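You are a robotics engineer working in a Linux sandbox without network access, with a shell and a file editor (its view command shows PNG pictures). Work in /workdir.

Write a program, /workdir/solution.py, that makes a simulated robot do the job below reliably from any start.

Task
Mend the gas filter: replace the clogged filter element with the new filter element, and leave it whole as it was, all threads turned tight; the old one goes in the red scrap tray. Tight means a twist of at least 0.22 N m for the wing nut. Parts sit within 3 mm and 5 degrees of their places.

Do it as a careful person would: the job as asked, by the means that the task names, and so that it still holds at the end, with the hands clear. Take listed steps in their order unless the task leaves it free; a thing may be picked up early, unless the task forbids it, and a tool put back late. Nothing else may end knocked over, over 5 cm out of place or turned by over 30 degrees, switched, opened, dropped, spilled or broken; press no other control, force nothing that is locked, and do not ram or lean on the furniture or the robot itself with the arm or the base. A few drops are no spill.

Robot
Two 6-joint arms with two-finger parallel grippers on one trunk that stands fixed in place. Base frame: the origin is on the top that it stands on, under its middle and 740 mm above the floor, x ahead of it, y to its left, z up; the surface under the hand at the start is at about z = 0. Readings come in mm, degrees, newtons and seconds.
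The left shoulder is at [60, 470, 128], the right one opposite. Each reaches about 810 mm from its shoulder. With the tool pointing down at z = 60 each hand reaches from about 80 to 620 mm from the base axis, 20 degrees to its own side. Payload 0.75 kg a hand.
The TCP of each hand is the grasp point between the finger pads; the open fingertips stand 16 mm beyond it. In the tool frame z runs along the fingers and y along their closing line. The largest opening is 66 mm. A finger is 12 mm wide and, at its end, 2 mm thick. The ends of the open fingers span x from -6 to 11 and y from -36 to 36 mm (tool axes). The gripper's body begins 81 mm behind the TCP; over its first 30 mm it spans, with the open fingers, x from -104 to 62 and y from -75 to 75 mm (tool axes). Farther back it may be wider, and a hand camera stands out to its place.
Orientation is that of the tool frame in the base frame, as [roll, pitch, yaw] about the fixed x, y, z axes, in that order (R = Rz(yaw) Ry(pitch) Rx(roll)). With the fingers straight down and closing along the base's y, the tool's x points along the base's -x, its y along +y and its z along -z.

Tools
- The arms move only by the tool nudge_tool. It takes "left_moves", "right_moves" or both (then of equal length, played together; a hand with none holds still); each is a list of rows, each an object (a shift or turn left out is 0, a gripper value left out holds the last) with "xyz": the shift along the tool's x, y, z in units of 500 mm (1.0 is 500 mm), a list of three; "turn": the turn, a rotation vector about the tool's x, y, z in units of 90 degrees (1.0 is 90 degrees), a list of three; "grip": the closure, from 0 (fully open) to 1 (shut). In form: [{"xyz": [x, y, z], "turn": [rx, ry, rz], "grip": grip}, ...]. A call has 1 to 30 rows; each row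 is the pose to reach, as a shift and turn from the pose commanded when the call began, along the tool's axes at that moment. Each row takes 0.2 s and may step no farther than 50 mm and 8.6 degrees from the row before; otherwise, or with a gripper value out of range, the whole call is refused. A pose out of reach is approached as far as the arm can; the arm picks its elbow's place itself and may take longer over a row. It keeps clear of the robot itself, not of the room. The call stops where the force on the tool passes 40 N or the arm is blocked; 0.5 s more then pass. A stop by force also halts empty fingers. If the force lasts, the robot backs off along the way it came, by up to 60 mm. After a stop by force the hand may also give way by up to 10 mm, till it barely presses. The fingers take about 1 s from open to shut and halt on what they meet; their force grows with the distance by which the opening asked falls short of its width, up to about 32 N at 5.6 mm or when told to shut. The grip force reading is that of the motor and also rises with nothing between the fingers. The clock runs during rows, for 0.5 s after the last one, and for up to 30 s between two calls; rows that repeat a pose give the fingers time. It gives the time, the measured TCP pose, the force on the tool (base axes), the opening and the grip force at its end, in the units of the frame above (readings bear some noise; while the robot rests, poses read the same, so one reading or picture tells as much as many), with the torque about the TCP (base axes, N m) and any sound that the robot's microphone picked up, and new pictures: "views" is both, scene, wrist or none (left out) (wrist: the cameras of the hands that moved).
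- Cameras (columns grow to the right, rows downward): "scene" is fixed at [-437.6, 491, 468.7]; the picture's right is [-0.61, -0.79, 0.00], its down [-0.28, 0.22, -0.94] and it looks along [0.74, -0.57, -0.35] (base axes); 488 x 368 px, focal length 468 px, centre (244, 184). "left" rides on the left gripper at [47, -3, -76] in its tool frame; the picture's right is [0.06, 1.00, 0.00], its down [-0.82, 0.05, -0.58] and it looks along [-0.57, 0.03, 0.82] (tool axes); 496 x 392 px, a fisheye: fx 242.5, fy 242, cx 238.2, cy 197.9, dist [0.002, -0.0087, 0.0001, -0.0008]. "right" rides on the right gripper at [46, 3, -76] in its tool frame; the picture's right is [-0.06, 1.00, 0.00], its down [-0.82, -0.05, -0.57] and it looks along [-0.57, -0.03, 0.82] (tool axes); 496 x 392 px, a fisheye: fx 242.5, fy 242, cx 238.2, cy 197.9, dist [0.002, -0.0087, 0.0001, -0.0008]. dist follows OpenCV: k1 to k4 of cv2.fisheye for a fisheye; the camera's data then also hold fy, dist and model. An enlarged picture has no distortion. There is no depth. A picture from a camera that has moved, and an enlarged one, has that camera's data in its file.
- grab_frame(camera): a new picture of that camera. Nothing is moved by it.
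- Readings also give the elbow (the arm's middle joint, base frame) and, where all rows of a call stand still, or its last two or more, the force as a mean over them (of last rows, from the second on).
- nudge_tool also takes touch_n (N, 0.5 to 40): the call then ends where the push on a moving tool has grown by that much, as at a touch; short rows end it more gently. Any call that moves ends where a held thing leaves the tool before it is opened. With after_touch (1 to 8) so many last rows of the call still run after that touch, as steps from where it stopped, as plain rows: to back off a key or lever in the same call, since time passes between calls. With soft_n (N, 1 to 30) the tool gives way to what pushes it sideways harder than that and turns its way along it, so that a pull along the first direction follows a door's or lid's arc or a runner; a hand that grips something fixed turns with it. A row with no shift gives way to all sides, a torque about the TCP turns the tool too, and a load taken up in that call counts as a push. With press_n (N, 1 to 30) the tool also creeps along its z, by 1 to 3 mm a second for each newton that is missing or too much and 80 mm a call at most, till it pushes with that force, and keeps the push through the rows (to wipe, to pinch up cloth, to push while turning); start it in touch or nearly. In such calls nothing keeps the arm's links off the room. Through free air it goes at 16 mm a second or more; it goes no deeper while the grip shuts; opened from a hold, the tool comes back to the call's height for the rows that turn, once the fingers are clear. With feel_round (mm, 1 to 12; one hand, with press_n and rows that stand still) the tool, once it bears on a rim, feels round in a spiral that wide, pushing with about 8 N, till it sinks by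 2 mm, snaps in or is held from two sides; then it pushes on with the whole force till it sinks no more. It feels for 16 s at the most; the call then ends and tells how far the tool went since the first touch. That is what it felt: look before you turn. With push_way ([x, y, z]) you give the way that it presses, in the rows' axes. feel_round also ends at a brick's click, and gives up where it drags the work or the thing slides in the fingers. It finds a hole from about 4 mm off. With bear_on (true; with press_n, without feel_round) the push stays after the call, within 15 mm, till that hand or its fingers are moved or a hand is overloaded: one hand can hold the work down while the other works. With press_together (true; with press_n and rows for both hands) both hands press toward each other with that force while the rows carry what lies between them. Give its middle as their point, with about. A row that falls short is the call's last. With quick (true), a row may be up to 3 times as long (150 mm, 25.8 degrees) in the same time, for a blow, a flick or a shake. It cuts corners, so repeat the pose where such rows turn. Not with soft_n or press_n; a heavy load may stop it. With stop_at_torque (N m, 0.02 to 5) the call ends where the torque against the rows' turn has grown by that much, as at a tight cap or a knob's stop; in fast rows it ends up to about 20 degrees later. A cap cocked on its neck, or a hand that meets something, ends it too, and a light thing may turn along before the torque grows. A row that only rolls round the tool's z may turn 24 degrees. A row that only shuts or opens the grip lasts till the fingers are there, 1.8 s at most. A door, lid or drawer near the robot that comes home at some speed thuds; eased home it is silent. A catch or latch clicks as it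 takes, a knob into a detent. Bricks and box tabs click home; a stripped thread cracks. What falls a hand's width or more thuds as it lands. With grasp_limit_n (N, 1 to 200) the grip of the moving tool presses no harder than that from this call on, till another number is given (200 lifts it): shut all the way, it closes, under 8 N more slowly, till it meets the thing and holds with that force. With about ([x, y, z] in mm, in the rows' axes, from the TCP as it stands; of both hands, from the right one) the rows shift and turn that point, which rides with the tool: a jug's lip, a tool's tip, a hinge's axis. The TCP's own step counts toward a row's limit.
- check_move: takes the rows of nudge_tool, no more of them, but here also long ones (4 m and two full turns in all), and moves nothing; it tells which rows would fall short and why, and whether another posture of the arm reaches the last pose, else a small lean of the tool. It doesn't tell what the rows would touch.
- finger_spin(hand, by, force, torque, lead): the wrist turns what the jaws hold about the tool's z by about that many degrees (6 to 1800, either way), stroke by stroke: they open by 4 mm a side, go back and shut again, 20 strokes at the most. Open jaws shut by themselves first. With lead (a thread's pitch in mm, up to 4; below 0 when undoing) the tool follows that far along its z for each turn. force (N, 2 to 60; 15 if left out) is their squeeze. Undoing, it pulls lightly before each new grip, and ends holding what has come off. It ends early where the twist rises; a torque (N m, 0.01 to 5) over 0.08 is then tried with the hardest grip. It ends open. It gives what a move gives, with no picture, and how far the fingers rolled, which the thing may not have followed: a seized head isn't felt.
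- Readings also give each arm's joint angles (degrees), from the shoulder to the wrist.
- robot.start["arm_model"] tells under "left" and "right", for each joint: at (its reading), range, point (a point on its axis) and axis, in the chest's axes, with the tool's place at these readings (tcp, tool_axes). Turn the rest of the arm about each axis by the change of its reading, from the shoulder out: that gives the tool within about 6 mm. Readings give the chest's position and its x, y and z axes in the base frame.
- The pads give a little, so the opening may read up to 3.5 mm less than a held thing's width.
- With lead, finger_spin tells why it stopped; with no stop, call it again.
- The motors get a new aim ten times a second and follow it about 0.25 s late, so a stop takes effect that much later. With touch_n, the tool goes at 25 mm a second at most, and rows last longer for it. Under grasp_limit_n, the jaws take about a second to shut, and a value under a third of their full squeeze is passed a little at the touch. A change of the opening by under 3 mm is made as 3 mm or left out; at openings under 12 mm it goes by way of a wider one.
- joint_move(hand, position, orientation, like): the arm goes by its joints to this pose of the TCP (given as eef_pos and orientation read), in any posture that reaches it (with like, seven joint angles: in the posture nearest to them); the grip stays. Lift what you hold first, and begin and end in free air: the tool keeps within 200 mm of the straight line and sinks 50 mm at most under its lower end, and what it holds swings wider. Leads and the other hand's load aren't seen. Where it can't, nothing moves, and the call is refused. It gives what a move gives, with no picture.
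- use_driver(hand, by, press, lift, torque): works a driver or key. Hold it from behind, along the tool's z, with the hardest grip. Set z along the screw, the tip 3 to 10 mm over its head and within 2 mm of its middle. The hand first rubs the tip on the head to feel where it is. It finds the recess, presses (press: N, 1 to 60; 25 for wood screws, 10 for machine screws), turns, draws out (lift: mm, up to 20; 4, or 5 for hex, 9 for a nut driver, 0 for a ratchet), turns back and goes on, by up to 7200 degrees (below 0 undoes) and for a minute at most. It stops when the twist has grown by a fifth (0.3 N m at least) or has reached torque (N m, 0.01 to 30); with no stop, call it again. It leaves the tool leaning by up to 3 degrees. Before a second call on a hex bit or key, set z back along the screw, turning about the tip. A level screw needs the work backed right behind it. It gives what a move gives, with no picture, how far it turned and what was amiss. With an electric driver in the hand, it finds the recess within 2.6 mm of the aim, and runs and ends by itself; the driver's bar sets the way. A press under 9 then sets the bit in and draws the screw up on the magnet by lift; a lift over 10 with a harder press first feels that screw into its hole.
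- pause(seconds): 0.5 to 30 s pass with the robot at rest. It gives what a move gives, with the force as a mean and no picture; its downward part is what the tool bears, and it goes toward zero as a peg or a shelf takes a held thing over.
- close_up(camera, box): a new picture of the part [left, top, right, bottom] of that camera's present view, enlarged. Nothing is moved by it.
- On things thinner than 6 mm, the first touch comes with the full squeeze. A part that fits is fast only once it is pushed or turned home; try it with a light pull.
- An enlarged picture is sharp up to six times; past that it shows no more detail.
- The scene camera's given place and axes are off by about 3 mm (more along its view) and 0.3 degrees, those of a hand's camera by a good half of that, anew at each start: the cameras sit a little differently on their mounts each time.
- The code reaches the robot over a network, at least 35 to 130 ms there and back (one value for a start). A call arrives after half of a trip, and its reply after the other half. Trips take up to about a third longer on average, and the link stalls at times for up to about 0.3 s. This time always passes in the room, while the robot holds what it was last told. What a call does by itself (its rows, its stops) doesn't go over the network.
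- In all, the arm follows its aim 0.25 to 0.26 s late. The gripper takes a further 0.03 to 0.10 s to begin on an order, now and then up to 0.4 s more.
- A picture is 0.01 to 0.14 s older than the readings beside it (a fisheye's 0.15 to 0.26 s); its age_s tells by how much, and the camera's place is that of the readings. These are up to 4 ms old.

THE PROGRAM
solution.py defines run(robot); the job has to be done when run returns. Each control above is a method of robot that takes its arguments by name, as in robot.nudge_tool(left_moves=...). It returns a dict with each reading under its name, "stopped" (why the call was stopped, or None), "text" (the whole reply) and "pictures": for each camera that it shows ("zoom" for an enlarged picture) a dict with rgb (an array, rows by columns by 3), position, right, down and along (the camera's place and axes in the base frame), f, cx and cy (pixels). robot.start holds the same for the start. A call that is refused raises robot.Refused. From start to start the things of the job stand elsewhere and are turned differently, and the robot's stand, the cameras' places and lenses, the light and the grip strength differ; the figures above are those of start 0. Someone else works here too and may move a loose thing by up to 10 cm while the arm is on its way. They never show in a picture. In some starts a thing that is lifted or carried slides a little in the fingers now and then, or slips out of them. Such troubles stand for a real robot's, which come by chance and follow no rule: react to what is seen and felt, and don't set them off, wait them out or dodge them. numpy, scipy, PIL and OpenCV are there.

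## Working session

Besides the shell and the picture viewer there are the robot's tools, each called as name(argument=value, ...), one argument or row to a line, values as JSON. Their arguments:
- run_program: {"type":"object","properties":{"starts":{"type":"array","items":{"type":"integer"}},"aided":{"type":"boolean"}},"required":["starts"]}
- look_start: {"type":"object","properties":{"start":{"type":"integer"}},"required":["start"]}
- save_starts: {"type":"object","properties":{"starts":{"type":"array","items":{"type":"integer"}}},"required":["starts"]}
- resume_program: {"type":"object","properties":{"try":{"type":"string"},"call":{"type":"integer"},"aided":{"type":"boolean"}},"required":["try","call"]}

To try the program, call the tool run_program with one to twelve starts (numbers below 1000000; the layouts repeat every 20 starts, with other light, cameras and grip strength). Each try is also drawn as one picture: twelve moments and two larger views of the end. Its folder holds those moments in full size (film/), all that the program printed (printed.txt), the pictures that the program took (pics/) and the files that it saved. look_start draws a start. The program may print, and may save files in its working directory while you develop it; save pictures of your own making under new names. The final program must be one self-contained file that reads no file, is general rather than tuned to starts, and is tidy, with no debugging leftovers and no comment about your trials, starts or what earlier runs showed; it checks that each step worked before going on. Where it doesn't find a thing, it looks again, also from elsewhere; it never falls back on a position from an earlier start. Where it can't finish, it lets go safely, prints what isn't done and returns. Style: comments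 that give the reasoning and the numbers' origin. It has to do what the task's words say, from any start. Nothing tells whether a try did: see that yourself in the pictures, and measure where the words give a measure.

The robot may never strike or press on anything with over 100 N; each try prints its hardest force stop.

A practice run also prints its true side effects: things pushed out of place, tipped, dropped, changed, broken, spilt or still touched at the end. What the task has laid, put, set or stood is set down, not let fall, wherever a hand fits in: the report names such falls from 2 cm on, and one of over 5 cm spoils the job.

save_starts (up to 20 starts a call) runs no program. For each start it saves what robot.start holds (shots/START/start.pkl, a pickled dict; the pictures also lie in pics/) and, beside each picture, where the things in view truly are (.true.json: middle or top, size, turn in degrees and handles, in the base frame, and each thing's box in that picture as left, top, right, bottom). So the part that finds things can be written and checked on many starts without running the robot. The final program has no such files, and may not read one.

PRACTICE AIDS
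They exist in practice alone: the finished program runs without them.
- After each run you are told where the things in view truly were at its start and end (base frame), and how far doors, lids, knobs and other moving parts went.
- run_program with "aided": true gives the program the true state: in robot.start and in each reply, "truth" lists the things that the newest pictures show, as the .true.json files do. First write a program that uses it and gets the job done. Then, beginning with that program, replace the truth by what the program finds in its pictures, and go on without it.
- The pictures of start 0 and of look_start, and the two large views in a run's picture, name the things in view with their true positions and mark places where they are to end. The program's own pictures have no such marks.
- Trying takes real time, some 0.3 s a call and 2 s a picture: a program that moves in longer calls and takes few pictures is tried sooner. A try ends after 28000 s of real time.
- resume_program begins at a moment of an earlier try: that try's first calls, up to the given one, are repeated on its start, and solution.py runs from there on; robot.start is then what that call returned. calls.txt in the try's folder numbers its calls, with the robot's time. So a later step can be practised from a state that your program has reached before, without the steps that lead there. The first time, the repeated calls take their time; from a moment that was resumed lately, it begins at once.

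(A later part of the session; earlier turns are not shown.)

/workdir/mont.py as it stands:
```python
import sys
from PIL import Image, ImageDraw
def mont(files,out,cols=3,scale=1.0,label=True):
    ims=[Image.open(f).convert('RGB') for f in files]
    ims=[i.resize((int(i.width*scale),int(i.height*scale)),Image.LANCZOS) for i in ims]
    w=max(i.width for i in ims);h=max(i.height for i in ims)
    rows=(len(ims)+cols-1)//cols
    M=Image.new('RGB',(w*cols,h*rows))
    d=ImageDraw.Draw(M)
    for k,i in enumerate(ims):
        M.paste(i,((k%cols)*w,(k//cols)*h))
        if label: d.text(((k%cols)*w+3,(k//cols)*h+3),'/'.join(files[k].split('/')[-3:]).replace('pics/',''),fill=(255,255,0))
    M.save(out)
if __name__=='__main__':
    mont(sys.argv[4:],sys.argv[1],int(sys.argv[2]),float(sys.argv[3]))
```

run_program(
  starts=[0],
  aided=true,
)

```text
start 0: the program crashed; ended at 106 s after 80 calls; force stops 0; side effects: none; picture: runs/008_start0/film.png
truly, at the start (base frame, mm): new filter element middle [367.0, -25.0, 16.0], turned 37.0 degrees; filter bowl middle [270.0, -60.0, 77.0], turned -90.0 degrees; red fibre washer middle [270.0, -60.0, 101.0], turned -90.0 degrees; wing nut middle [270.0, -60.0, 112.0], turned -90.0 degrees; scrap top [159.0, 147.0, 4.0], turned -82.0 degrees; red scrap tray middle [159.0, 147.0, 15.0], turned -82.0 degrees; washer stand middle [330.0, -300.0, 13.0], turned -90.0 degrees; leaflet middle [546.0, 30.0, 133.0], turned -78.0 degrees
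truly, at the end (base frame, mm): new filter element middle [367.0, -25.0, 16.0], turned 37.0 degrees; filter bowl middle [270.0, -60.0, 77.0], turned -90.0 degrees; red fibre washer middle [270.0, -60.0, 102.0], turned -90.0 degrees; wing nut middle [270.0, -60.0, 116.0], turned -93.0 degrees; scrap top [159.0, 147.0, 4.0], turned -82.0 degrees; red scrap tray middle [159.0, 147.0, 15.0], turned -82.0 degrees; washer stand middle [330.0, -300.0, 13.0], turned -90.0 degrees; leaflet middle [546.0, 30.0, 133.0], turned -78.0 degrees
Traceback (most recent call last):
  File "solution.py", line 657, in run
    h.go(h.pos+[0,0,20],h.axes);h.look(job.stud+cylinder(25,100,150));side(robot,c+[0,0,35],names=['nut'])
    ~~~~^^^^^^^^^^^^^^^^^^^^^^^
  File "solution.py", line 469, in go
    raise Trouble('the hand met something on its way: ' + stopped)
<run_path>.Trouble: the hand met something on its way: stopped in row 1 (right hand): the held thing left the tool; the commanded pose is now the measured one
```

```bash
cd /workdir; R=$(ls -d runs/* | tail -1); tail -n +11 $R/dbg.txt | cut -c1-150 | grep -v open; python3 mont.py /tmp/a.png 4 0.8 $(ls $R/pics/*zoom.png | tail -8)
```

```text
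[23] sight [ 0.04  0.56  0.03  0.17 -0.05  0.04] [301  45  40  69  77  13   0  12   0] [0.07 0.11 0.09 0.05 0.03 0.03] fits/006_sight.jpg
[28] ready 0 pos [270.03 -54.1  119.57] rot [  0.41   0.41 -88.72] F [ 2.5  2.8 -0.1] T [ 0.01  0.01 -0.02] w 49.9 0.0 q6 151.43 t 36.9 
[29]   shut pos [269.95 -55.1  119.57] rot [  0.1    0.24 -88.62] F [-0.9 -1.1  0.6] T [ 0.03 -0.09  0.02] w 13.9 31.5 q6 151.32 t 38.3 
[30]   rolled pos [270.68 -57.52 119.95] rot [ 0.24 -0.26 90.78] F [-1.4 -0.1 -0.4] T [ 0.09 -0.04 -0.03] w 13.9 31.5 q6 -28.02 t 40.4 
[32]    truth wing nut [270.0, -60.0, 113.0] yaw 89.0 tilt 0 [103.0, 122.0] 
[36] ready 1 pos [270.28 -55.9  120.15] rot [  0.19   0.01 -89.02] F [4.  6.5 1.2] T [-0.11  0.15  0.03] w 49.7 0.0 q6 151.79 t 45.5 
[37]   shut pos [269.97 -55.8  120.26] rot [  0.11   0.08 -89.02] F [ 2.1  5.3 -0.1] T [-0.23  0.    0.01] w 13.9 31.8 q6 151.77 t 46.8 
[38]   rolled pos [270.76 -56.73 120.54] rot [ 0.25 -0.57 90.48] F [ 0.5  1.9 -0.1] T [ 0.26 -0.06 -0.07] w 13.9 31.9 q6 -27.63 t 49.0 
[41] ready 2 pos [269.77 -55.92 120.95] rot [  0.11  -0.07 -88.72] F [1.5 3.4 1.1] T [-0.14  0.06  0.02] w 49.7 0.0 q6 151.57 t 53.1 
[42]   shut pos [270.06 -55.5  120.96] rot [  0.26   0.09 -88.82] F [2.2 5.  1.8] T [-0.22  0.07  0.03] w 13.9 32.2 q6 151.6 t 54.5 
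[43]   rolled pos [270.56 -56.83 121.24] rot [ 0.25 -0.57 90.58] F [ 1.5  1.5 -0.5] T [0.17 0.03 0.  ] w 13.9 31.9 q6 -27.72 t 56.6 
[46] ready 3 pos [269.27 -55.93 121.35] rot [  0.03   0.   -88.52] F [2.  3.4 1.2] T [-0.2   0.06  0.02] w 49.7 0.1 q6 151.37 t 61.1 
[47]   shut pos [269.97 -55.81 121.45] rot [  0.19   0.01 -89.02] F [2.7 5.4 1.2] T [-0.21 -0.02 -0.01] w 13.9 32.0 q6 151.83 t 62.5 
[48]   rolled pos [270.56 -56.74 121.84] rot [ 0.26 -0.73 90.68] F [2.2 4.8 0.8] T [ 0.01  0.15 -0.06] w 13.9 32.1 q6 -27.79 t 64.8 
[50]    truth wing nut [270.0, -60.0, 114.0] yaw -95.0 tilt 0 [105.0, 124.0] 
[53] ready 4 pos [269.18 -56.43 122.14] rot [ -0.04  -0.08 -88.61] F [-0.6 -0.5 -1.5] T [-0.06  0.01  0.04] w 49.7 0.1 q6 151.48 t 69.9 
[54]   shut pos [270.06 -55.4  122.05] rot [  0.26   0.09 -88.82] F [3.3 5.7 2.3] T [-0.24  0.02  0.02] w 13.9 32.4 q6 151.61 t 71.2 
[55]   rolled pos [270.47 -57.24 122.44] rot [ 0.25 -0.57 90.68] F [1.  3.9 1. ] T [ 0.18 -0.02 -0.04] w 13.9 32.2 q6 -27.83 t 73.7 
[58] ready 5 pos [269.57 -56.03 122.24] rot [  0.27  -0.07 -88.72] F [ 0.  -0.7 -1.3] T [ 0.05 -0.14  0.03] w 49.7 0.1 q6 151.61 t 77.8 
[59]   shut pos [269.87 -55.81 121.95] rot [  0.34   0.17 -88.82] F [-1.9 -2.8  0. ] T [ 0.17 -0.24  0.01] w 13.9 32.3 q6 151.58 t 79.2 
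[60]   rolled pos [270.43 -55.84 122.23] rot [ 0.5  -0.95 90.47] F [1.4 4.6 0.2] T [ 0.34 -0.01 -0.02] w 13.0 32.7 q6 -27.61 t 81.3 
[65] ready 6 pos [270.59 -56.58 124.55] rot [ -0.13   0.15 -88.91] F [-0.2 -0.4 -1. ] T [-0.07 -0.01  0.01] w 49.9 0.0 q6 151.47 t 88.0 
[66]   shut pos [269.89 -56.51 124.65] rot [ -0.05   0.08 -89.01] F [-0.8 -2.8  1.1] T [ 0.22  0.01 -0.03] w 13.0 31.2 q6 151.71 t 89.4 
[67]   rolled pos [270.44 -56.13 125.04] rot [ 0.57 -0.56 90.68] F [ 1.3  2.6 -0.1] T [ 0.2  -0.12 -0.01] w 13.0 32.0 q6 -27.94 t 91.5 
[69]    truth wing nut [270.0, -60.0, 116.0] yaw 66.0 tilt 0 [106.0, 125.0] 
[70]   pulled pos [270.46 -56.53 126.34] rot [ 0.4  -0.25 90.99] F [  2.5   3.7 -11.6] T [ 0.34 -0.1  -0.02] w 13.0 31.8 q6 -28.24 t 92.5 
[72]   back pos [270.46 -56.63 126.34] rot [ 0.25 -0.26 90.99] F [ 0.3  1.6 -5. ] T [ 0.34 -0.07  0.01] w 13.0 31.9 q6 -28.16 t 94.0 
[76] ready 7 pos [269.09 -56.54 124.24] rot [  0.18   0.16 -89.12] F [ 1.1  3.1 -1.7] T [ 0.11 -0.13  0.02] w 49.9 0.1 q6 151.9 t 99.7 
[77]   shut pos [270.   -57.11 124.14] rot [  0.26   0.09 -89.12] F [1.2 2.6 0.6] T [-0.01 -0.1   0.01] w 13.0 32.3 q6 151.82 t 101.0 
[78]   rolled pos [270.62 -55.74 125.12] rot [ 0.66 -1.11 90.27] F [ 3.7  7.7 -1.1] T [ 0.29 -0.02 -0.03] w 13.0 31.8 q6 -27.49 t 103.2 
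[79]   pulled pos [269.61 -58.76 129.93] rot [ 0.01 -0.19 90.89] F [ 3.   4.4 -4.8] T [ 0.19 -0.13 -0.04] w 3.5 14.3 q6 -27.97 t 103.9 
[80]   >> nudge_tool stopped in row 1 (right hand): the held thing left the tool; the commanded pose is now the measured one ['stopped in row 1 (right
```

View /tmp/a.png

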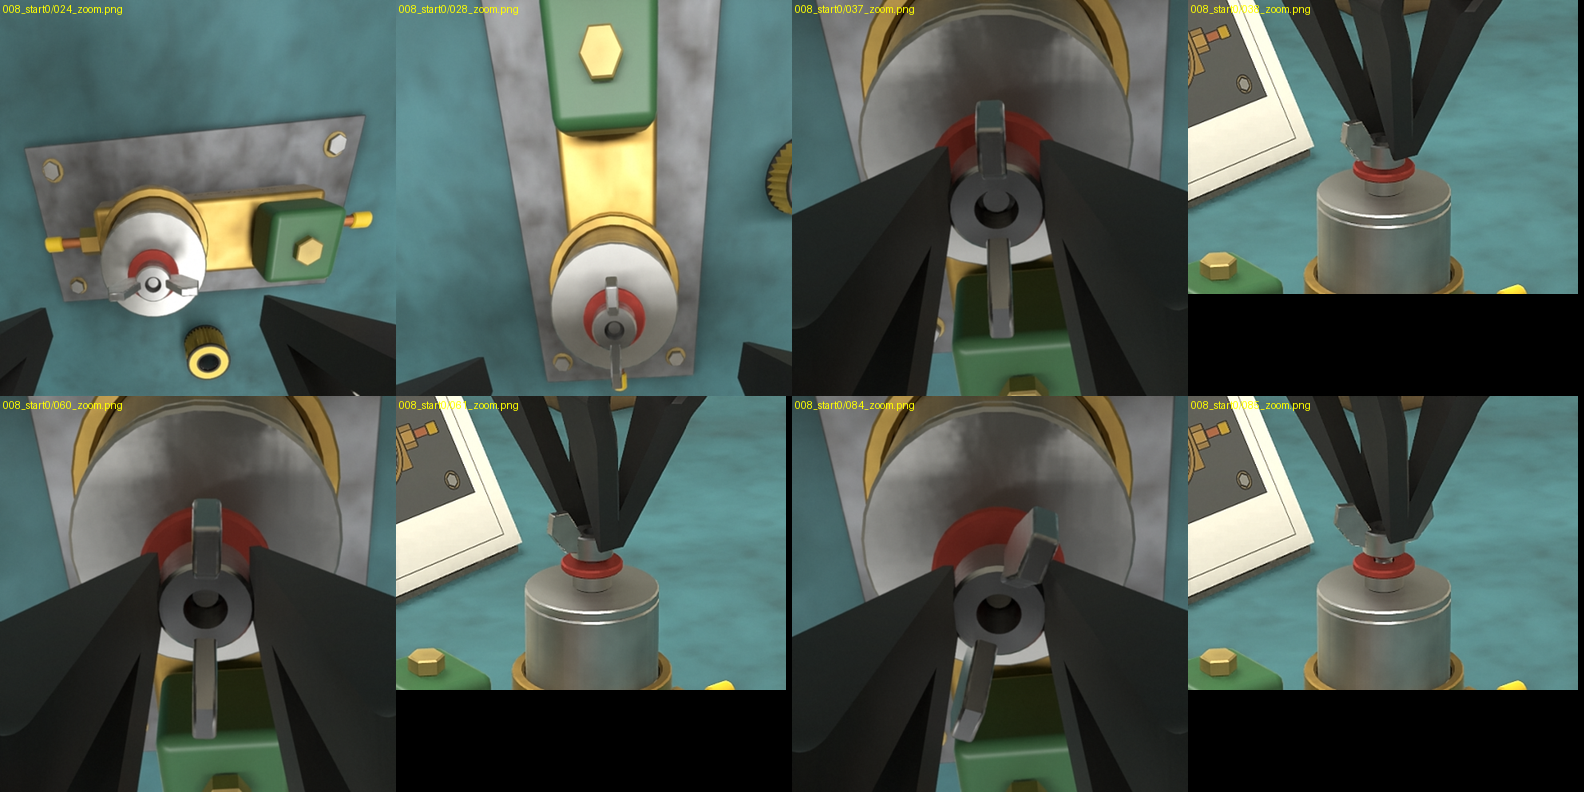

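```bash
cd /workdir && ls -la . src dev && cat build.sh && cat src/10_geometry.py src/20_vision.py
```

```text
.:
total 80
drwxr-xr-x  9 agent agent  4096 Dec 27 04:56 .
drwxr-xr-x 22 root  root   4096 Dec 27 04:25 ..
drwxr-xr-x  2 agent agent  4096 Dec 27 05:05 __pycache__
-rw-r--r--  1 agent agent    90 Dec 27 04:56 build.sh
drwxr-xr-x  2 agent agent  4096 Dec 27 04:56 dev
-rw-r--r--  1 agent agent   706 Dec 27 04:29 mont.py
drwxr-xr-x  2 agent agent  4096 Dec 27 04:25 pics
drwxr-xr-x 15 agent agent  4096 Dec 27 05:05 runs
drwxr-xr-x 22 agent agent  4096 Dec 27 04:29 shots
-rw-r--r--  1 agent agent 33777 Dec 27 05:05 solution.py
drwxr-xr-x  2 agent agent  4096 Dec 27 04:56 src
drwxr-xr-x  3 agent agent  4096 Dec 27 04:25 start0

dev:
total 76
drwxr-xr-x 2 agent agent 4096 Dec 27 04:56 .
drwxr-xr-x 9 agent agent 4096 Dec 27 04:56 ..
-rw-r--r-- 1 agent agent 1654 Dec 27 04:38 a1.py
-rw-r--r-- 1 agent agent  912 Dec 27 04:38 a2.py
-rw-r--r-- 1 agent agent 2864 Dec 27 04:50 a3.py
-rw-r--r-- 1 agent agent 1789 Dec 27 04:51 a4.py
-rw-r--r-- 1 agent agent 1290 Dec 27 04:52 a5.py
-rw-r--r-- 1 agent agent 2519 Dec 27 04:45 arm.py
-rw-r--r-- 1 agent agent 3067 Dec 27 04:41 base.py
-rw-r--r-- 1 agent agent  940 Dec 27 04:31 e1.py
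-rw-r--r-- 1 agent agent  722 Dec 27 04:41 e2.py
-rw-r--r-- 1 agent agent 1250 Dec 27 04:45 e3.py
-rw-r--r-- 1 agent agent 1015 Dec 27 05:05 e4.py
-rw-r--r-- 1 agent agent 2805 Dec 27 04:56 hook.py
-rw-r--r-- 1 agent agent 1038 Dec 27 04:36 kin.py
-rw-r--r-- 1 agent agent 1120 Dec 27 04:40 plot.py
-rw-r--r-- 1 agent agent 1437 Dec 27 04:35 tools.py
-rw-r--r-- 1 agent agent 7149 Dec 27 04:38 vis.py

src:
total 48
drwxr-xr-x 2 agent agent  4096 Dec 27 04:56 .
drwxr-xr-x 9 agent agent  4096 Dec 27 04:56 ..
-rw-r--r-- 1 agent agent  1483 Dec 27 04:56 10_geometry.py
-rw-r--r-- 1 agent agent 10558 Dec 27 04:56 20_vision.py
-rw-r--r-- 1 agent agent  1565 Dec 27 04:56 30_shapes.py
-rw-r--r-- 1 agent agent 10966 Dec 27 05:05 40_hand.py
-rw-r--r-- 1 agent agent  5385 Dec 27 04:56 50_job.py
cd /workdir; cat src/*.py dev/hook.py $1 > solution.py; python3 -m py_compile solution.py
import copy

import cv2
import numpy as np
from scipy import ndimage
from scipy.spatial.transform import Rotation

# ---------------------------------------------------------------- geometry
# Lengths are in mm and angles in degrees throughout.

DOWN = np.diag([-1.0, 1.0, -1.0])   # tool axes with the fingers straight down, closing along y
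UP = np.array([0.0, 0.0, 1.0])


def rotation(vector):
    return Rotation.from_rotvec(np.radians(vector)).as_matrix()


def rotvec(matrix):
    return np.degrees(Rotation.from_matrix(matrix).as_rotvec())


def about_z(angle):
    return rotation([0, 0, angle])


def wrap(angle, period=360):
    return (angle + period / 2) % period - period / 2


def ramp(x, zero, one):
    return np.clip((x - zero) / (one - zero), 0, 1)


def at_height(point, z):
    return np.array([point[0], point[1], z], float)


def ring(r, z, x=0, y=0, n=48):
    a = np.arange(n) * 2 * np.pi / n
    return np.c_[x + r * np.cos(a), y + r * np.sin(a), np.full(n, float(z))]


def cylinder(r, z0, z1, x=0, y=0, n=48):
    return np.r_[ring(r, z0, x, y, n), ring(r, z1, x, y, n)]


def box(x0, x1, y0, y1, z0, z1):
    return np.array([[x, y, z] for x in (x0, x1) for y in (y0, y1) for z in (z0, z1)], float)


def rounded_box(x0, x1, y0, y1, z0, z1, r):
    ball = np.concatenate([ring(r * np.cos(a), r * np.sin(a), n=8) for a in np.radians([-80, -40, 0, 40, 80])])
    return (box(x0 + r, x1 - r, y0 + r, y1 - r, z0 + r, z1 - r)[:, None] + ball).reshape(-1, 3)


# ---------------------------------------------------------------- pictures

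TABLE_RGB = np.array([80.0, 120.0, 122.0])   # each picture is scaled till the teal top reads this

# Linear colour mixes that fall across an edge; being linear, blur does not shift their steepest point.
CUES = {'teal': (-1, .5, .5), 'yellow': (.5, .5, -1), 'green': (-.5, 1, -.5), 'red': (1, -.5, -.5),
        'light': (1 / 3, 1 / 3, 1 / 3)}
CUES.update({'-' + name: tuple(-x for x in mix) for name, mix in list(CUES.items())})


def colour(names, rgb):
    """How well (0 to 1) pixels match one of the named colours. Hues are shares of the brightness,
    so that shade does not change them; 'yellow' also takes in brass and wood."""
    r, g, b = rgb[..., 0], rgb[..., 1], rgb[..., 2]
    mean = (r + g + b) / 3
    s = mean + 10
    tests = {
        'teal': lambda: ramp((np.minimum(g, b) - r) / s, .10, .22) * ramp(np.abs(g - b) / s, .25, .15),
        'yellow': lambda: (ramp((np.minimum(r, g) - b) / s, .15, .32) * ramp((r - g) / s, -.1, 0)
                           * ramp((r - g) / s, .65, .5)),
        'green': lambda: ramp((g - np.maximum(r, b)) / s, .08, .2),
        'red': lambda: ramp((r - g) / s, .35, .6) * ramp((g - b) / s, .35, .2),
        'grey': lambda: ramp((rgb.max(-1) - rgb.min(-1)) / s, .25, .12) * ramp(mean, 38, 55),
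        'dark': lambda: ramp(mean, 60, 40),
        'any': lambda: np.ones_like(mean),
    }
    return np.max([1 - tests[n[1:]]() if n[0] == '-' else tests[n]() for n in names.split()], axis=0)


class View:
    """A picture, balanced on the table's colour, and the pose of its camera."""

    def __init__(self, picture, gain=(1, 1, 1)):
        self.pos = np.array(picture['position'], float)
        u, _, vt = np.linalg.svd(np.c_[picture['right'], picture['down'], picture['along']])
        self.axes = u @ vt
        self.f = np.array([picture['f'], picture.get('fy', picture['f'])])
        self.centre = np.array([picture['cx'], picture['cy']]) - 0.5   # pixel middles lie on whole numbers here
        self.dist = picture['dist'] if picture.get('model') == 'fisheye' else None
        rgb = picture['rgb'].astype(np.float32)
        few = rgb[::3, ::3]
        table = colour('teal', few) > 0.5
        self.gain = TABLE_RGB / np.median(few[table], axis=0) if table.mean() > 0.05 else np.array(gain)
        self.rgb = (rgb * self.gain).astype(np.float32)
        self.size = np.array(rgb.shape[1::-1])

    def moved(self, change, pivot):
        """The same picture with its camera shifted by change[:3] and turned by change[3:] about pivot."""
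        other, turn = copy.copy(self), rotation(change[3:6])
        other.pos, other.axes = pivot + change[:3] + turn @ (self.pos - pivot), turn @ self.axes
        return other

    def _bend(self, angle):
        return 1 + sum(k * angle ** (2 * i + 2) for i, k in enumerate(self.dist))

    def project(self, points):
        d = (np.atleast_2d(points) - self.pos) @ self.axes
        if self.dist is None:
            return self.centre + self.f * d[:, :2] / np.maximum(d[:, 2:], 1e-3)
        r = np.hypot(d[:, 0], d[:, 1]) + 1e-9
        angle = np.minimum(np.arctan2(r, d[:, 2]), 1.5)
        return self.centre + self.f * d[:, :2] * (angle * self._bend(angle) / r)[:, None]

    def rays(self, pixels):
        x = (np.atleast_2d(pixels) - self.centre) / self.f
        if self.dist is None:
            d = np.c_[x, np.ones(len(x))]
        else:
            angle = bent = np.linalg.norm(x, axis=1) + 1e-9
            for _ in range(5):
                angle = bent / self._bend(angle)
            d = np.c_[x * (np.sin(angle) / bent)[:, None], np.cos(angle)]
        return (d / np.linalg.norm(d, axis=1)[:, None]) @ self.axes.T

    def on_plane(self, pixels, z):
        d = self.rays(pixels)
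        return self.pos + d * ((z - self.pos[2]) / np.minimum(d[:, 2], -1e-3))[:, None]

    def shows(self, pixels, margin=3):
        inside = ((pixels >= margin) & (pixels <= self.size - 1 - margin)).all(-1)
        if self.dist is not None:   # the fisheye's circle ends at about 1 rad from its axis
            inside &= np.linalg.norm((pixels - self.centre) / self.f, axis=-1) < 0.98
        return inside

    def sample(self, pixels):
        flat = pixels.reshape(-1, 2).astype(np.float32)
        padded = np.r_[flat, np.zeros((-len(flat) % 1000, 2), np.float32)].reshape(-1, 1000, 2)
        rgb = cv2.remap(self.rgb, padded, None, cv2.INTER_LINEAR)
        return rgb.reshape(-1, 3)[:len(flat)].reshape(pixels.shape[:-1] + (3,))

    def match(self, names, points):
        """How well the picture shows that colour at each of these points in space (0 outside it)."""
        pixels = self.project(points.reshape(-1, 3))
        return (colour(names, self.sample(pixels)) * self.shows(pixels)).reshape(points.shape[:-1])

    def blobs(self, mask, least=12):
        """The pixels (column, row) of each connected patch of the mask, the largest first."""
        labels, _ = ndimage.label(mask)
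        found = [np.argwhere(labels[where] == k + 1)[:, ::-1] + [where[1].start, where[0].start]
                 for k, where in enumerate(ndimage.find_objects(labels))]
        return sorted((b for b in found if len(b) >= least), key=len, reverse=True)


class Edges:
    """Where a picture shows the outline of a convex solid, searched within `reach` pixels of where it
    is expected. An edge counts only with the right colours on both sides, which rules out hidden stretches."""

    def __init__(self, view, solid, inside, outside, cue, reach):
        self.a, self.b, self.share = self._outline(view, solid)
        points = self.points(solid)
        pixels = view.project(points)
        along = view.project(points + (solid[self.b] - solid[self.a]) * 1e-3) - pixels
        along /= np.linalg.norm(along, axis=1)[:, None] + 1e-12
        self.normal, self.pixels, self.weight = np.c_[along[:, 1], -along[:, 0]], pixels, np.zeros(len(pixels))
        seen = view.shows(pixels)
        self.expected = int(seen.sum())
        if not self.expected:
            self._keep(seen)
            return
        steps = np.arange(-2 * (reach + 4), 2 * (reach + 4) + 1) / 2   # half-pixel steps, outward
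        profile = np.mean([view.sample((pixels + along * k)[:, None] + self.normal[:, None] * steps[:, None])
                           for k in (-1, 0, 1)], axis=0)
        value = profile @ np.array(CUES[cue])
        fall = value[:, 6:-10] - value[:, 10:-6] + 0.5 * (value[:, 7:-9] - value[:, 9:-7])
        gate = (ndimage.uniform_filter1d(colour(inside, profile), 3, axis=1)[:, 3:-13]
                * ndimage.uniform_filter1d(colour(outside, profile), 3, axis=1)[:, 13:-3])
        steps = steps[8:-8]
        score = fall * gate * (1 - 0.3 * (steps / reach) ** 2)
        row, k, last = np.arange(len(pixels)), score.argmax(1), len(steps) - 1
        for _ in range(3):   # the gate may pull the best score off the steepest point: climb to it
            near = np.clip(k[:, None] + [-1, 0, 1], 0, last)
            k = near[row, fall[row[:, None], near].argmax(1)]
        good = seen & (k > 0) & (k < last) & (score.max(1) > 8)   # 8: above the cameras' grain
        k = np.clip(k, 1, last - 1)
        left, top, right = fall[row, k - 1], fall[row, k], fall[row, k + 1]
        offset = steps[k] + 0.25 * np.clip((left - right) / np.minimum(left - 2 * top + right, -1e-6), -1, 1)
        self.pixels, self.weight = pixels + self.normal * offset[:, None], np.minimum(score.max(1) / 20, 1)
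        self._keep(good)

    @staticmethod
    def _outline(view, solid):
        """Points 4 pixels apart round the silhouette, each as two corners and a share of the way between."""
        d = solid - view.pos
        ahead = d.mean(0) / np.linalg.norm(d.mean(0))
        right = np.cross(view.axes[:, 1], ahead)
        right /= np.linalg.norm(right)
        flat = np.c_[d @ right, d @ np.cross(ahead, right)] / np.maximum(d @ ahead, 1)[:, None]
        a = cv2.convexHull((flat * 1000).astype(np.float32), returnPoints=False)[:, 0]
        b = np.roll(a, -1)
        length = np.clip(np.linalg.norm(view.project(solid[b]) - view.project(solid[a]), axis=1), 1e-6, 1500)
        start = np.r_[0, np.cumsum(length)]
        place = np.arange(2, start[-1], 4)
        k = np.searchsorted(start, place, side='right') - 1
        return a[k], b[k], ((place - start[k]) / length[k])[:, None]

    def _keep(self, which):
        for name in ('a', 'b', 'share', 'pixels', 'normal', 'weight'):
            setattr(self, name, getattr(self, name)[which])

    def points(self, solid):
        return solid[self.a] * (1 - self.share) + solid[self.b] * self.share

    def misses(self, view, solid):
        return ((view.project(self.points(solid)) - self.pixels) * self.normal).sum(1)


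class Fit:
    """Fits the numbers x so that model outlines lie on a picture's edges, from coarse to fine.
    scene(x) lists (view, solid, colour inside, colour outside, cue); x is held to its start within sigma."""

    def __init__(self, scene, start, sigma, reaches):
        start, prior = np.array(start, float), np.diag(1 / np.array(sigma, float) ** 2)
        x = start.copy()
        for reach in reaches:
            edges = [Edges(*part, reach) for part in scene(x)]
            weight = np.concatenate([e.weight for e in edges])

            def misses(y):
                return np.concatenate([e.misses(*part[:2]) for e, part in zip(edges, scene(y))])

            for round_ in range(4):
                miss = misses(x)
                if round_ % 2 == 0:
                    slope = np.stack([(misses(x + 0.01 * unit) - miss) / 0.01 for unit in np.eye(len(x))], 1)
                width = max(0.6, 0.6 * reach / (round_ + 1))   # edges much farther off are something else's
                w = weight / (1 + (miss / width) ** 2) ** 2 / max(width, 1) ** 2
                self.information = slope.T @ (slope * w[:, None]) + prior
                x -= np.linalg.solve(self.information, slope.T @ (w * miss) + prior @ (x - start))
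        self.x, self.edges, self.parts = x, edges, scene(x)
        self.hits = np.array([(np.abs(e.misses(*part[:2])) < 1.2).sum() for e, part in zip(edges, self.parts)])
        self.shares = self.hits / np.maximum([e.expected for e in edges], 1)
        self.spread = np.sqrt(np.diag(np.linalg.inv(self.information)))


def placed(view, shape, origin, axes=np.eye(3)):
    """The parts of a shape, put at that pose, as Fit takes them."""
    return [(view, solid @ axes.T + origin, *colours) for solid, *colours in shape]
```

```bash
cd /workdir && cat src/30_shapes.py src/40_hand.py src/50_job.py
```

```text
# ---------------------------------------------------------------- the things
# Each shape lists convex solids with the colours inside and outside their outline and the cue of that edge.
# Sizes are measured from enlarged pictures, to about 0.2 mm.

# The fixed valve: origin on the table under the stud, y toward the green coil.
VALVE = [(box(-50, 50, -75, 125, 0, 4.4), 'grey dark', 'teal', '-teal'),                        # plate
         (cylinder(6.3, 79.9, 85.1, 0, 72.3, n=6), 'yellow', 'green', 'red'),                   # coil's nut
         (cylinder(28.8, 45, 60.5), 'yellow', 'grey dark teal', 'yellow'),                      # cup
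         (box(-19.5, 19.5, -30.7, 97.5, 20.8, 45.8), 'yellow', 'grey dark teal', 'yellow'),     # body
         (rounded_box(-16.9, 16.9, 55.6, 89.2, 46, 79.5, 3.4), 'green', 'grey dark', 'green')]  # coil
VALVE += [(cylinder(6.35, 4.4, 6.2, x, y, n=24), 'yellow', 'grey dark', 'yellow')               # bolts' washers
          for x in (-37.1, 37.1) for y in (-60.05, 110.4)]

TIP = 16     # the fingertips stand this far beyond the TCP
PAD_X = 3.5  # and their middle lies this far along the tool's x


def finger_shape(opening, length=22):
    """The wedge-shaped ends of both fingers, in the tool frame: 10 mm wide and 1.6 thick at the tip."""
    return [(np.array([[PAD_X + side * (5 + 0.185 * up), sign * (opening / 2 + outer * (1.6 + 0.474 * up)), TIP - up]
                       for up in (0, length) for side in (-1, 1) for outer in (0, 1)]), 'grey dark', 'teal', '-teal')
            for sign in (-1, 1)]


# ---------------------------------------------------------------- one arm

class Trouble(Exception):
    """A step did not work."""


class Chain:
    """The six turning joints of an arm, from robot.start['arm_model']."""
    USED = [0, 1, 3, 4, 5, 6]   # the third of the seven readings is a joint that this arm lacks

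    def __init__(self, start, side):
        model, chest = start['arm_model'][side], np.array(start['chest position'])
        self.zero, self.limits = np.array(model['at'])[self.USED], np.array(model['range'])[self.USED]
        self.points, self.axes = np.array(model['point'])[self.USED] + chest, np.array(model['axis'])[self.USED]
        self.axes /= np.linalg.norm(self.axes, axis=1)[:, None]
        u, _, vt = np.linalg.svd(np.array(model['tool_axes']).T)
        self.tcp, self.tool = np.array(model['tcp']) + chest, u @ vt

    def forward(self, q):
        """The TCP, the tool's axes, and their change per degree of each joint."""
        turn, shift, axes, points = np.eye(3), np.zeros(3), [], []
        for axis, point, joint in zip(self.axes, self.points, rotation(self.axes * (q - self.zero)[:, None])):
            axes.append(turn @ axis)
            points.append(turn @ point + shift)
            turn, shift = turn @ joint, shift + turn @ (point - joint @ point)
        tcp = turn @ self.tcp + shift
        return tcp, turn @ self.tool, np.r_[np.radians(np.cross(axes, tcp - np.array(points))).T, np.array(axes).T]

    def inverse(self, tcp, axes, q):
        """The joints for that pose, from q on; None where it is out of reach."""
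        q = np.array(q, float)
        for _ in range(60):
            p, turn, jacobian = self.forward(q)
            miss = np.r_[tcp - p, rotvec(axes @ turn.T)]
            if np.abs(miss).max() < 1e-3:
                return q
            step = np.linalg.solve(jacobian.T @ jacobian + 1e-4 * np.eye(6), jacobian.T @ miss)
            q += step * min(1, 20 / np.abs(step).max())
        return None


class Hand:
    """Moves one hand to true poses. The readings are off by up to 12 degrees and 15 mm, but mostly by fixed
    offsets of the joints, which are learnt from the hand camera's pictures of the valve (see `learn`)."""

    # What is learnt, and how large it may be: six joint offsets, a shift of the arm, one of the tool,
    # and the sag of shoulder and elbow with the reach.
    ERROR_SIZE = np.array([4, 2, 2, 6, 5, 5, 20, 20, 8, 0.7, 0.7, 0.7, 0.4, 0.4])
    PLAY = np.array([0.05, 0.04, 0.04, 0.06, 0.06, 0.2])   # what is left over, degrees a joint

    def __init__(self, robot, side):
        self.robot, self.side, self.chain = robot, side, Chain(robot.start, side)
        self.errors, self.play, self.sightings = np.zeros(len(self.ERROR_SIZE)), np.zeros(6), []
        # Friction leaves each joint behind its command by up to `band`; `slack` is by how much just now.
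        self.band, self.slack = np.array([0.15, 0.6, 0.27, 0.18, 0.13, 0.1]), np.zeros(6)
        self.note(robot.start)
        first = View(robot.start['pictures'][side])
        self.gain, self.lens = first.gain, first
        self.mount_read = self.read_axes.T @ (first.pos - self.read_pos)
        self.mount, self.mount_axes = self.mount_read.copy(), self.read_axes.T @ first.axes

    # ---- readings

    def note(self, reply):
        key = self.side + '_'
        self.read_pos = np.array(reply[key + 'eef_pos'], float)
        self.read_axes = Rotation.from_euler('xyz', reply[key + 'orientation'], degrees=True).as_matrix()
        self.force, self.torque = np.array(reply[key + 'wrist_force']), np.array(reply[key + 'ft_torque'])
        self.opening, self.reply = reply[key + 'gripper_width'], reply
        self.q = np.array(reply[key + 'joint angles'])[Chain.USED]
        self._sharpen()
        return reply

    def _sharpen(self):
        """The joints read to 0.1 degree, nearly 1 mm at the hand; the pose reads finer, so take them from it."""
        q = self.chain.inverse(self.read_pos, self.read_axes, self.q)
        if q is not None and np.abs(q - self.q).max() < 2:
            self.q = q
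        self.pos, self.axes, _ = self.true_pose(self.q + self.play)

    def true_pose(self, q):
        """The true TCP and axes at these joint readings, and their change with each learnt error."""
        e, (p, _, _) = self.errors, self.chain.forward(q)
        reach = np.hypot(*(p - self.chain.points[0])[:2]) / 400 - 1
        p, axes, jacobian = self.chain.forward(q + e[:6] + np.r_[0, e[12:] * reach, 0, 0, 0])
        slope = np.c_[jacobian, np.eye(6, 3), np.eye(6, 3) @ axes, jacobian[:, 1:3] * reach]
        return p + e[6:9] + axes @ e[9:12], axes, slope

    def joints_for(self, pos, axes, near=None):
        """The joint readings at which the hand truly has that pose; None where it is out of reach."""
        e, near = self.errors, self.q if near is None else near
        q = self.chain.inverse(pos - e[6:9] - axes @ e[9:12], axes, near + e[:6])
        if q is None:
            return None
        reach = np.hypot(*(self.chain.forward(q - e[:6])[0] - self.chain.points[0])[:2]) / 400 - 1
        return q - e[:6] - np.r_[0, e[12:] * reach, 0, 0, 0] - self.play

    def learn(self, pos, axes, information):
        """Takes in a sighting of the hand's true pose and fits the errors to all sightings so far."""
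        self.sightings.append((self.q.copy(), pos, axes, np.linalg.inv(information)))
        for _ in range(4 if len(self.sightings) < 6 else 2):
            normal, pull = np.diag(1 / self.ERROR_SIZE ** 2), -self.errors / self.ERROR_SIZE ** 2
            for q, seen_pos, seen_axes, blur in self.sightings:
                p, turn, slope = self.true_pose(q)
                miss = np.r_[seen_pos - p, rotvec(seen_axes @ turn.T)]
                loose = slope[:, :6] * self.PLAY ** 2
                weight = np.linalg.inv(blur + loose @ slope[:, :6].T)
                trust = 1 / (1 + miss @ weight @ miss / 30) if len(self.sightings) > 3 else 1
                normal, pull = normal + trust * slope.T @ weight @ slope, pull + trust * slope.T @ weight @ miss
            self.errors = self.errors + np.linalg.solve(normal, pull)
        self.play = loose.T @ weight @ miss   # what the newest sighting still differs by holds for here and now
        self._sharpen()

    # ---- pictures

    def view_from(self, view, pos, axes):
        view = copy.copy(view)
        view.pos, view.axes = pos + axes @ self.mount, axes @ self.mount_axes
        return view

    def here(self, view):
        return self.view_from(view, self.pos, self.axes)

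    def look(self, points=None, margin=10):
        """A picture of the hand's camera, placed at its true pose; with points, enlarged to show these."""
        if points is None:
            reply = self.robot.grab_frame(camera=self.side)
        else:
            pixels = self.here(self.lens).project(points)
            low = np.clip(pixels.min(0) - margin, 0, self.lens.size - 40)
            high = np.clip(pixels.max(0) + margin, low + 40, self.lens.size)
            reply = self.robot.close_up(camera=self.side, box=[int(v) for v in (*low, *high)])
        view = View(next(iter(reply['pictures'].values())), self.gain)
        self.gain = view.gain
        self.read_axes = view.axes @ self.mount_axes.T
        self.read_pos = view.pos - self.read_axes @ self.mount_read
        self._sharpen()
        return self.here(view)

    def rest(self, seconds=0.5):
        self.note(self.robot.pause(seconds=seconds))

    # ---- moves

    def nudge(self, rows, **options):
        return self.note(self.robot.nudge_tool(**{self.side + '_moves': rows}, **options))

    def row(self, pos, axes):
        """The row that leads from the pose read now to another pose in the readings' frame."""
        return {'xyz': list(self.read_axes.T @ (pos - self.read_pos) / 500),
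                'turn': list(rotvec(self.read_axes.T @ axes) / 90)}

    def step(self, pos, axes, pace=25, **options):
        """One straight move, `pace` mm a row at most. Each joint is told to go farther by its slack."""
        start = self.q.copy()
        goal = self.joints_for(pos, axes)
        near = self.joints_for(0.9 * pos + 0.1 * self.pos, rotation(0.1 * rotvec(self.axes @ axes.T)) @ axes, goal)
        if goal is None or near is None:
            raise Trouble('a place is out of reach')
        change = goal - start
        way = np.sign(np.where(np.abs(change) > 2, goal - near, change))
        wanted = ramp(np.abs(change), 0.03, 0.12)   # smaller changes drown in the motors' jitter
        command = change + wanted * (way * self.band - self.slack)
        end = self.row(*self.chain.forward(start + command)[:2])
        shift, turn = np.array(end['xyz']), np.array(end['turn'])
        n = int(np.clip(np.ceil(max(np.linalg.norm(shift) * 500 / pace, np.linalg.norm(turn) * 90 / 7)), 1, 30))
        self.play = self.play * (0.8 if np.abs(change).max() < 3 else 0)
        reply = self.nudge([{'xyz': list(shift * k / n), 'turn': list(turn * k / n)} for k in range(1, n + 1)],
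                           **options)
        went = self.q - start
        slack = self.slack + command - went
        if reply['stopped']:
            self.slack = np.zeros(6)
            return reply['stopped']
        turned_back = (np.abs(change) > 0.3) & (np.abs(change).max() < 8) & (way * self.slack < -0.5 * self.band)
        self.band += 0.2 * turned_back * (np.clip((slack - self.slack) * way / 2, 0.05, 1.2) - self.band)
        ran = (went * way > 0.25) | (np.abs(change) > 2)
        self.slack = np.where(ran, way * self.band, np.clip(slack, -self.band, self.band))
        return None

    def go(self, pos, axes, within=3.0, z_within=None, tries=10, pace=25):
        """Through free air to a pose. Each move lands about 1 mm off at random, so it is repeated till it is good."""
        for _ in range(tries):
            miss = pos - self.pos
            if (np.hypot(*miss[:2]) < within and abs(miss[2]) < (z_within or max(within, 1.2))
                    and np.linalg.norm(rotvec(axes @ self.axes.T)) < max(0.8, within / 2)):
                return
            stopped = self.step(pos, axes, pace)
            if stopped:
                raise Trouble('the hand met something on its way: ' + stopped)

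    def relax(self):
        """Takes the slack out of the commands. Else the joints creep on, the shoulder by up to 5 mm at the hand."""
        self.nudge([self.row(*self.chain.forward(self.q - self.slack)[:2])])
        self.slack = np.zeros(6)

    def roll(self, angle, pace=22.5, **options):
        """Turns the wrist alone, clockwise seen from above."""
        n = int(np.ceil(abs(angle) / pace))
        self.play = self.play * 0.8
        return self.nudge([{'turn': [0, 0, angle * k / n / 90]} for k in range(1, n + 1)], **options)['stopped']

    def set_opening(self, width, **options):
        return self.nudge([{'grip': float(np.clip(1 - width / 66, 0, 1))}], **options)


# ---------------------------------------------------------------- the job

def upright(yaw):
    return about_z(yaw) @ DOWN


class Job:
    def __init__(self, robot):
        self.robot = robot
        self.hand, self.other = Hand(robot, 'right'), Hand(robot, 'left')
        self.stud = self.valve_axes = None
        self.views = []

    def on_valve(self, points):
        return np.asarray(points, float) @ self.valve_axes.T + self.stud

    def guess_valve(self, view):
        """The valve's stud and turn from one picture, roughly: round each green patch, try the plate's
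        outline at every turn. It should be teal outside, not teal inside and brass beside the coil."""
        def rim(out):
            return np.array([[x, y, 4] for x in (-50 - out, 50 + out) for y in np.linspace(-70, 120, 10)]
                            + [[x, y, 4] for x in np.linspace(-45, 45, 5) for y in (-75 - out, 125 + out)])
        brass = np.array([[x, y, 46] for x in (-10, 0, 10) for y in (36, 42, 48)])
        offsets = np.array([[x, y, 0] for x in range(-20, 21, 8) for y in range(-20, 21, 8)])
        guesses = []
        for blob in view.blobs(colour('green', view.rgb) > 0.5, least=40)[:4]:
            coil = at_height(view.on_plane(blob.mean(0), 70)[0], 0)
            for yaw in range(0, 360, 5):
                axes = about_z(yaw)
                studs = coil - axes @ [0, 72, 0] + offsets
                score = sum(weight * view.match(name, studs[:, None] + points @ axes.T).mean(1) for weight, name, points
                            in ((1, 'teal', rim(7)), (1, 'grey', rim(-7)), (0.5, 'yellow', brass)))
                guesses.append((score.max(), studs[score.argmax()], yaw))
        return max(guesses, key=lambda g: g[0])[1:] if guesses else None

    def find_valve(self):
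        """Finds the valve in a first picture, and anchors all later places to it."""
        hand = self.hand
        view = hand.look()
        guess = self.guess_valve(view)
        if guess is None:
            return False
        stud, yaw = guess
        # The hand's tilt is unknown so far: try several, turning the camera about the valve.
        fits = [Fit(lambda x: placed(view.moved(x, stud), VALVE, stud, about_z(yaw)), [0, 0, 0, *tilt, 0],
                    [40, 40, 40, 12, 12, 12], (12, 8, 5, 3, 2))
                for tilt in ((0, 0), (7, 0), (-7, 0), (0, 7), (0, -7))]
        fit = max(fits, key=lambda f: f.hits.sum())
        log('find_valve', stud, yaw, fit.x, fit.hits, fit.shares)
        if fit.shares[0] < 0.6 or fit.hits[1:].sum() < 25:
            return False
        # Of the hand's pose, the picture corrects tilt and height; place and heading stay as read.
        turn = rotation(fit.x[3:])
        pos, axes = stud + fit.x[:3] + turn @ (hand.pos - stud), turn @ hand.axes
        back = about_z(-rotvec(turn)[2])
        self.stud, self.valve_axes = at_height(hand.pos + back @ (stud - pos), 0), back @ about_z(yaw)
        hand.learn(at_height(hand.pos, pos[2]), back @ axes, np.diag(1 / np.array([4, 4, 4, 1, 1, 1]) ** 2.0))
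        return True

    def sight_valve(self, reaches=(8, 4, 3, 2), sigma=(3, 1.5)):
        """Measures the hand's pose against the valve and learns from it. Returns the picture, or None."""
        hand = self.hand
        hand.rest()   # a picture is 0.2 s older than its readings
        view = hand.look(self.on_valve(np.r_[VALVE[0][0], [[0, 0, 110]]]))
        pivot = hand.pos
        fit = Fit(lambda x: placed(view.moved(x, pivot), VALVE, self.stud, self.valve_axes), np.zeros(6),
                  np.repeat(sigma, 3), reaches)
        log('sight', fit.x, fit.hits, fit.spread, fit=fit)
        if fit.hits[0] < 50 or fit.hits.sum() < 90:
            return None
        hand.learn(pivot + fit.x[:3], rotation(fit.x[3:]) @ hand.axes, fit.information)
        return hand.here(view)

    def measure_fingers(self):
        """The camera sits up to 4 mm off its given place on the hand; the fingertips show where it is."""
        hand = self.hand
        hand.set_opening(24)
        hand.rest()
        shape = finger_shape(hand.opening, 14)
        view = hand.look(np.concatenate([solid for solid, *_ in shape]) @ hand.axes.T + hand.pos, margin=18)
        view = hand.view_from(view, np.zeros(3), np.eye(3))
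        fit = Fit(lambda x: placed(view.moved(np.r_[x, 0, 0, 0], np.zeros(3)), shape, np.zeros(3)), np.zeros(3),
                  [3, 3, 3], (40, 25, 12, 6, 3))
        log('fingers', fit.x, fit.hits, fit.spread, fit=fit)
        hand.set_opening(66)
        if fit.hits.min() < 30 or fit.spread.max() > 0.5:
            return False
        hand.mount = hand.mount + fit.x
        return True

    def prepare(self):
        hand, other = self.hand, self.other
        if other.pos[1] < 400:
            other.go(np.array([270, 440, max(other.pos[2], 300)]), DOWN, within=20)
        hand.go(np.array([190, -150, 290.]), DOWN, within=10)
        hand.rest()
        self.measure_fingers()
        if not self.find_valve():
            raise Trouble('the valve was not found')
        for k, (offset, yaw) in enumerate([((0, 20, 230), 0), ((-10, -60, 190), 50), ((0, 0, 160), 100), ((0, 0, 160), 0)]):
            hand.go(self.stud + offset, upright(yaw), within=6)
            self.sight_valve((40, 25, 12, 6, 3, 2) if k < 2 else (20, 10, 5, 3, 2), (10, 4))
            log('errors', hand.errors)
```

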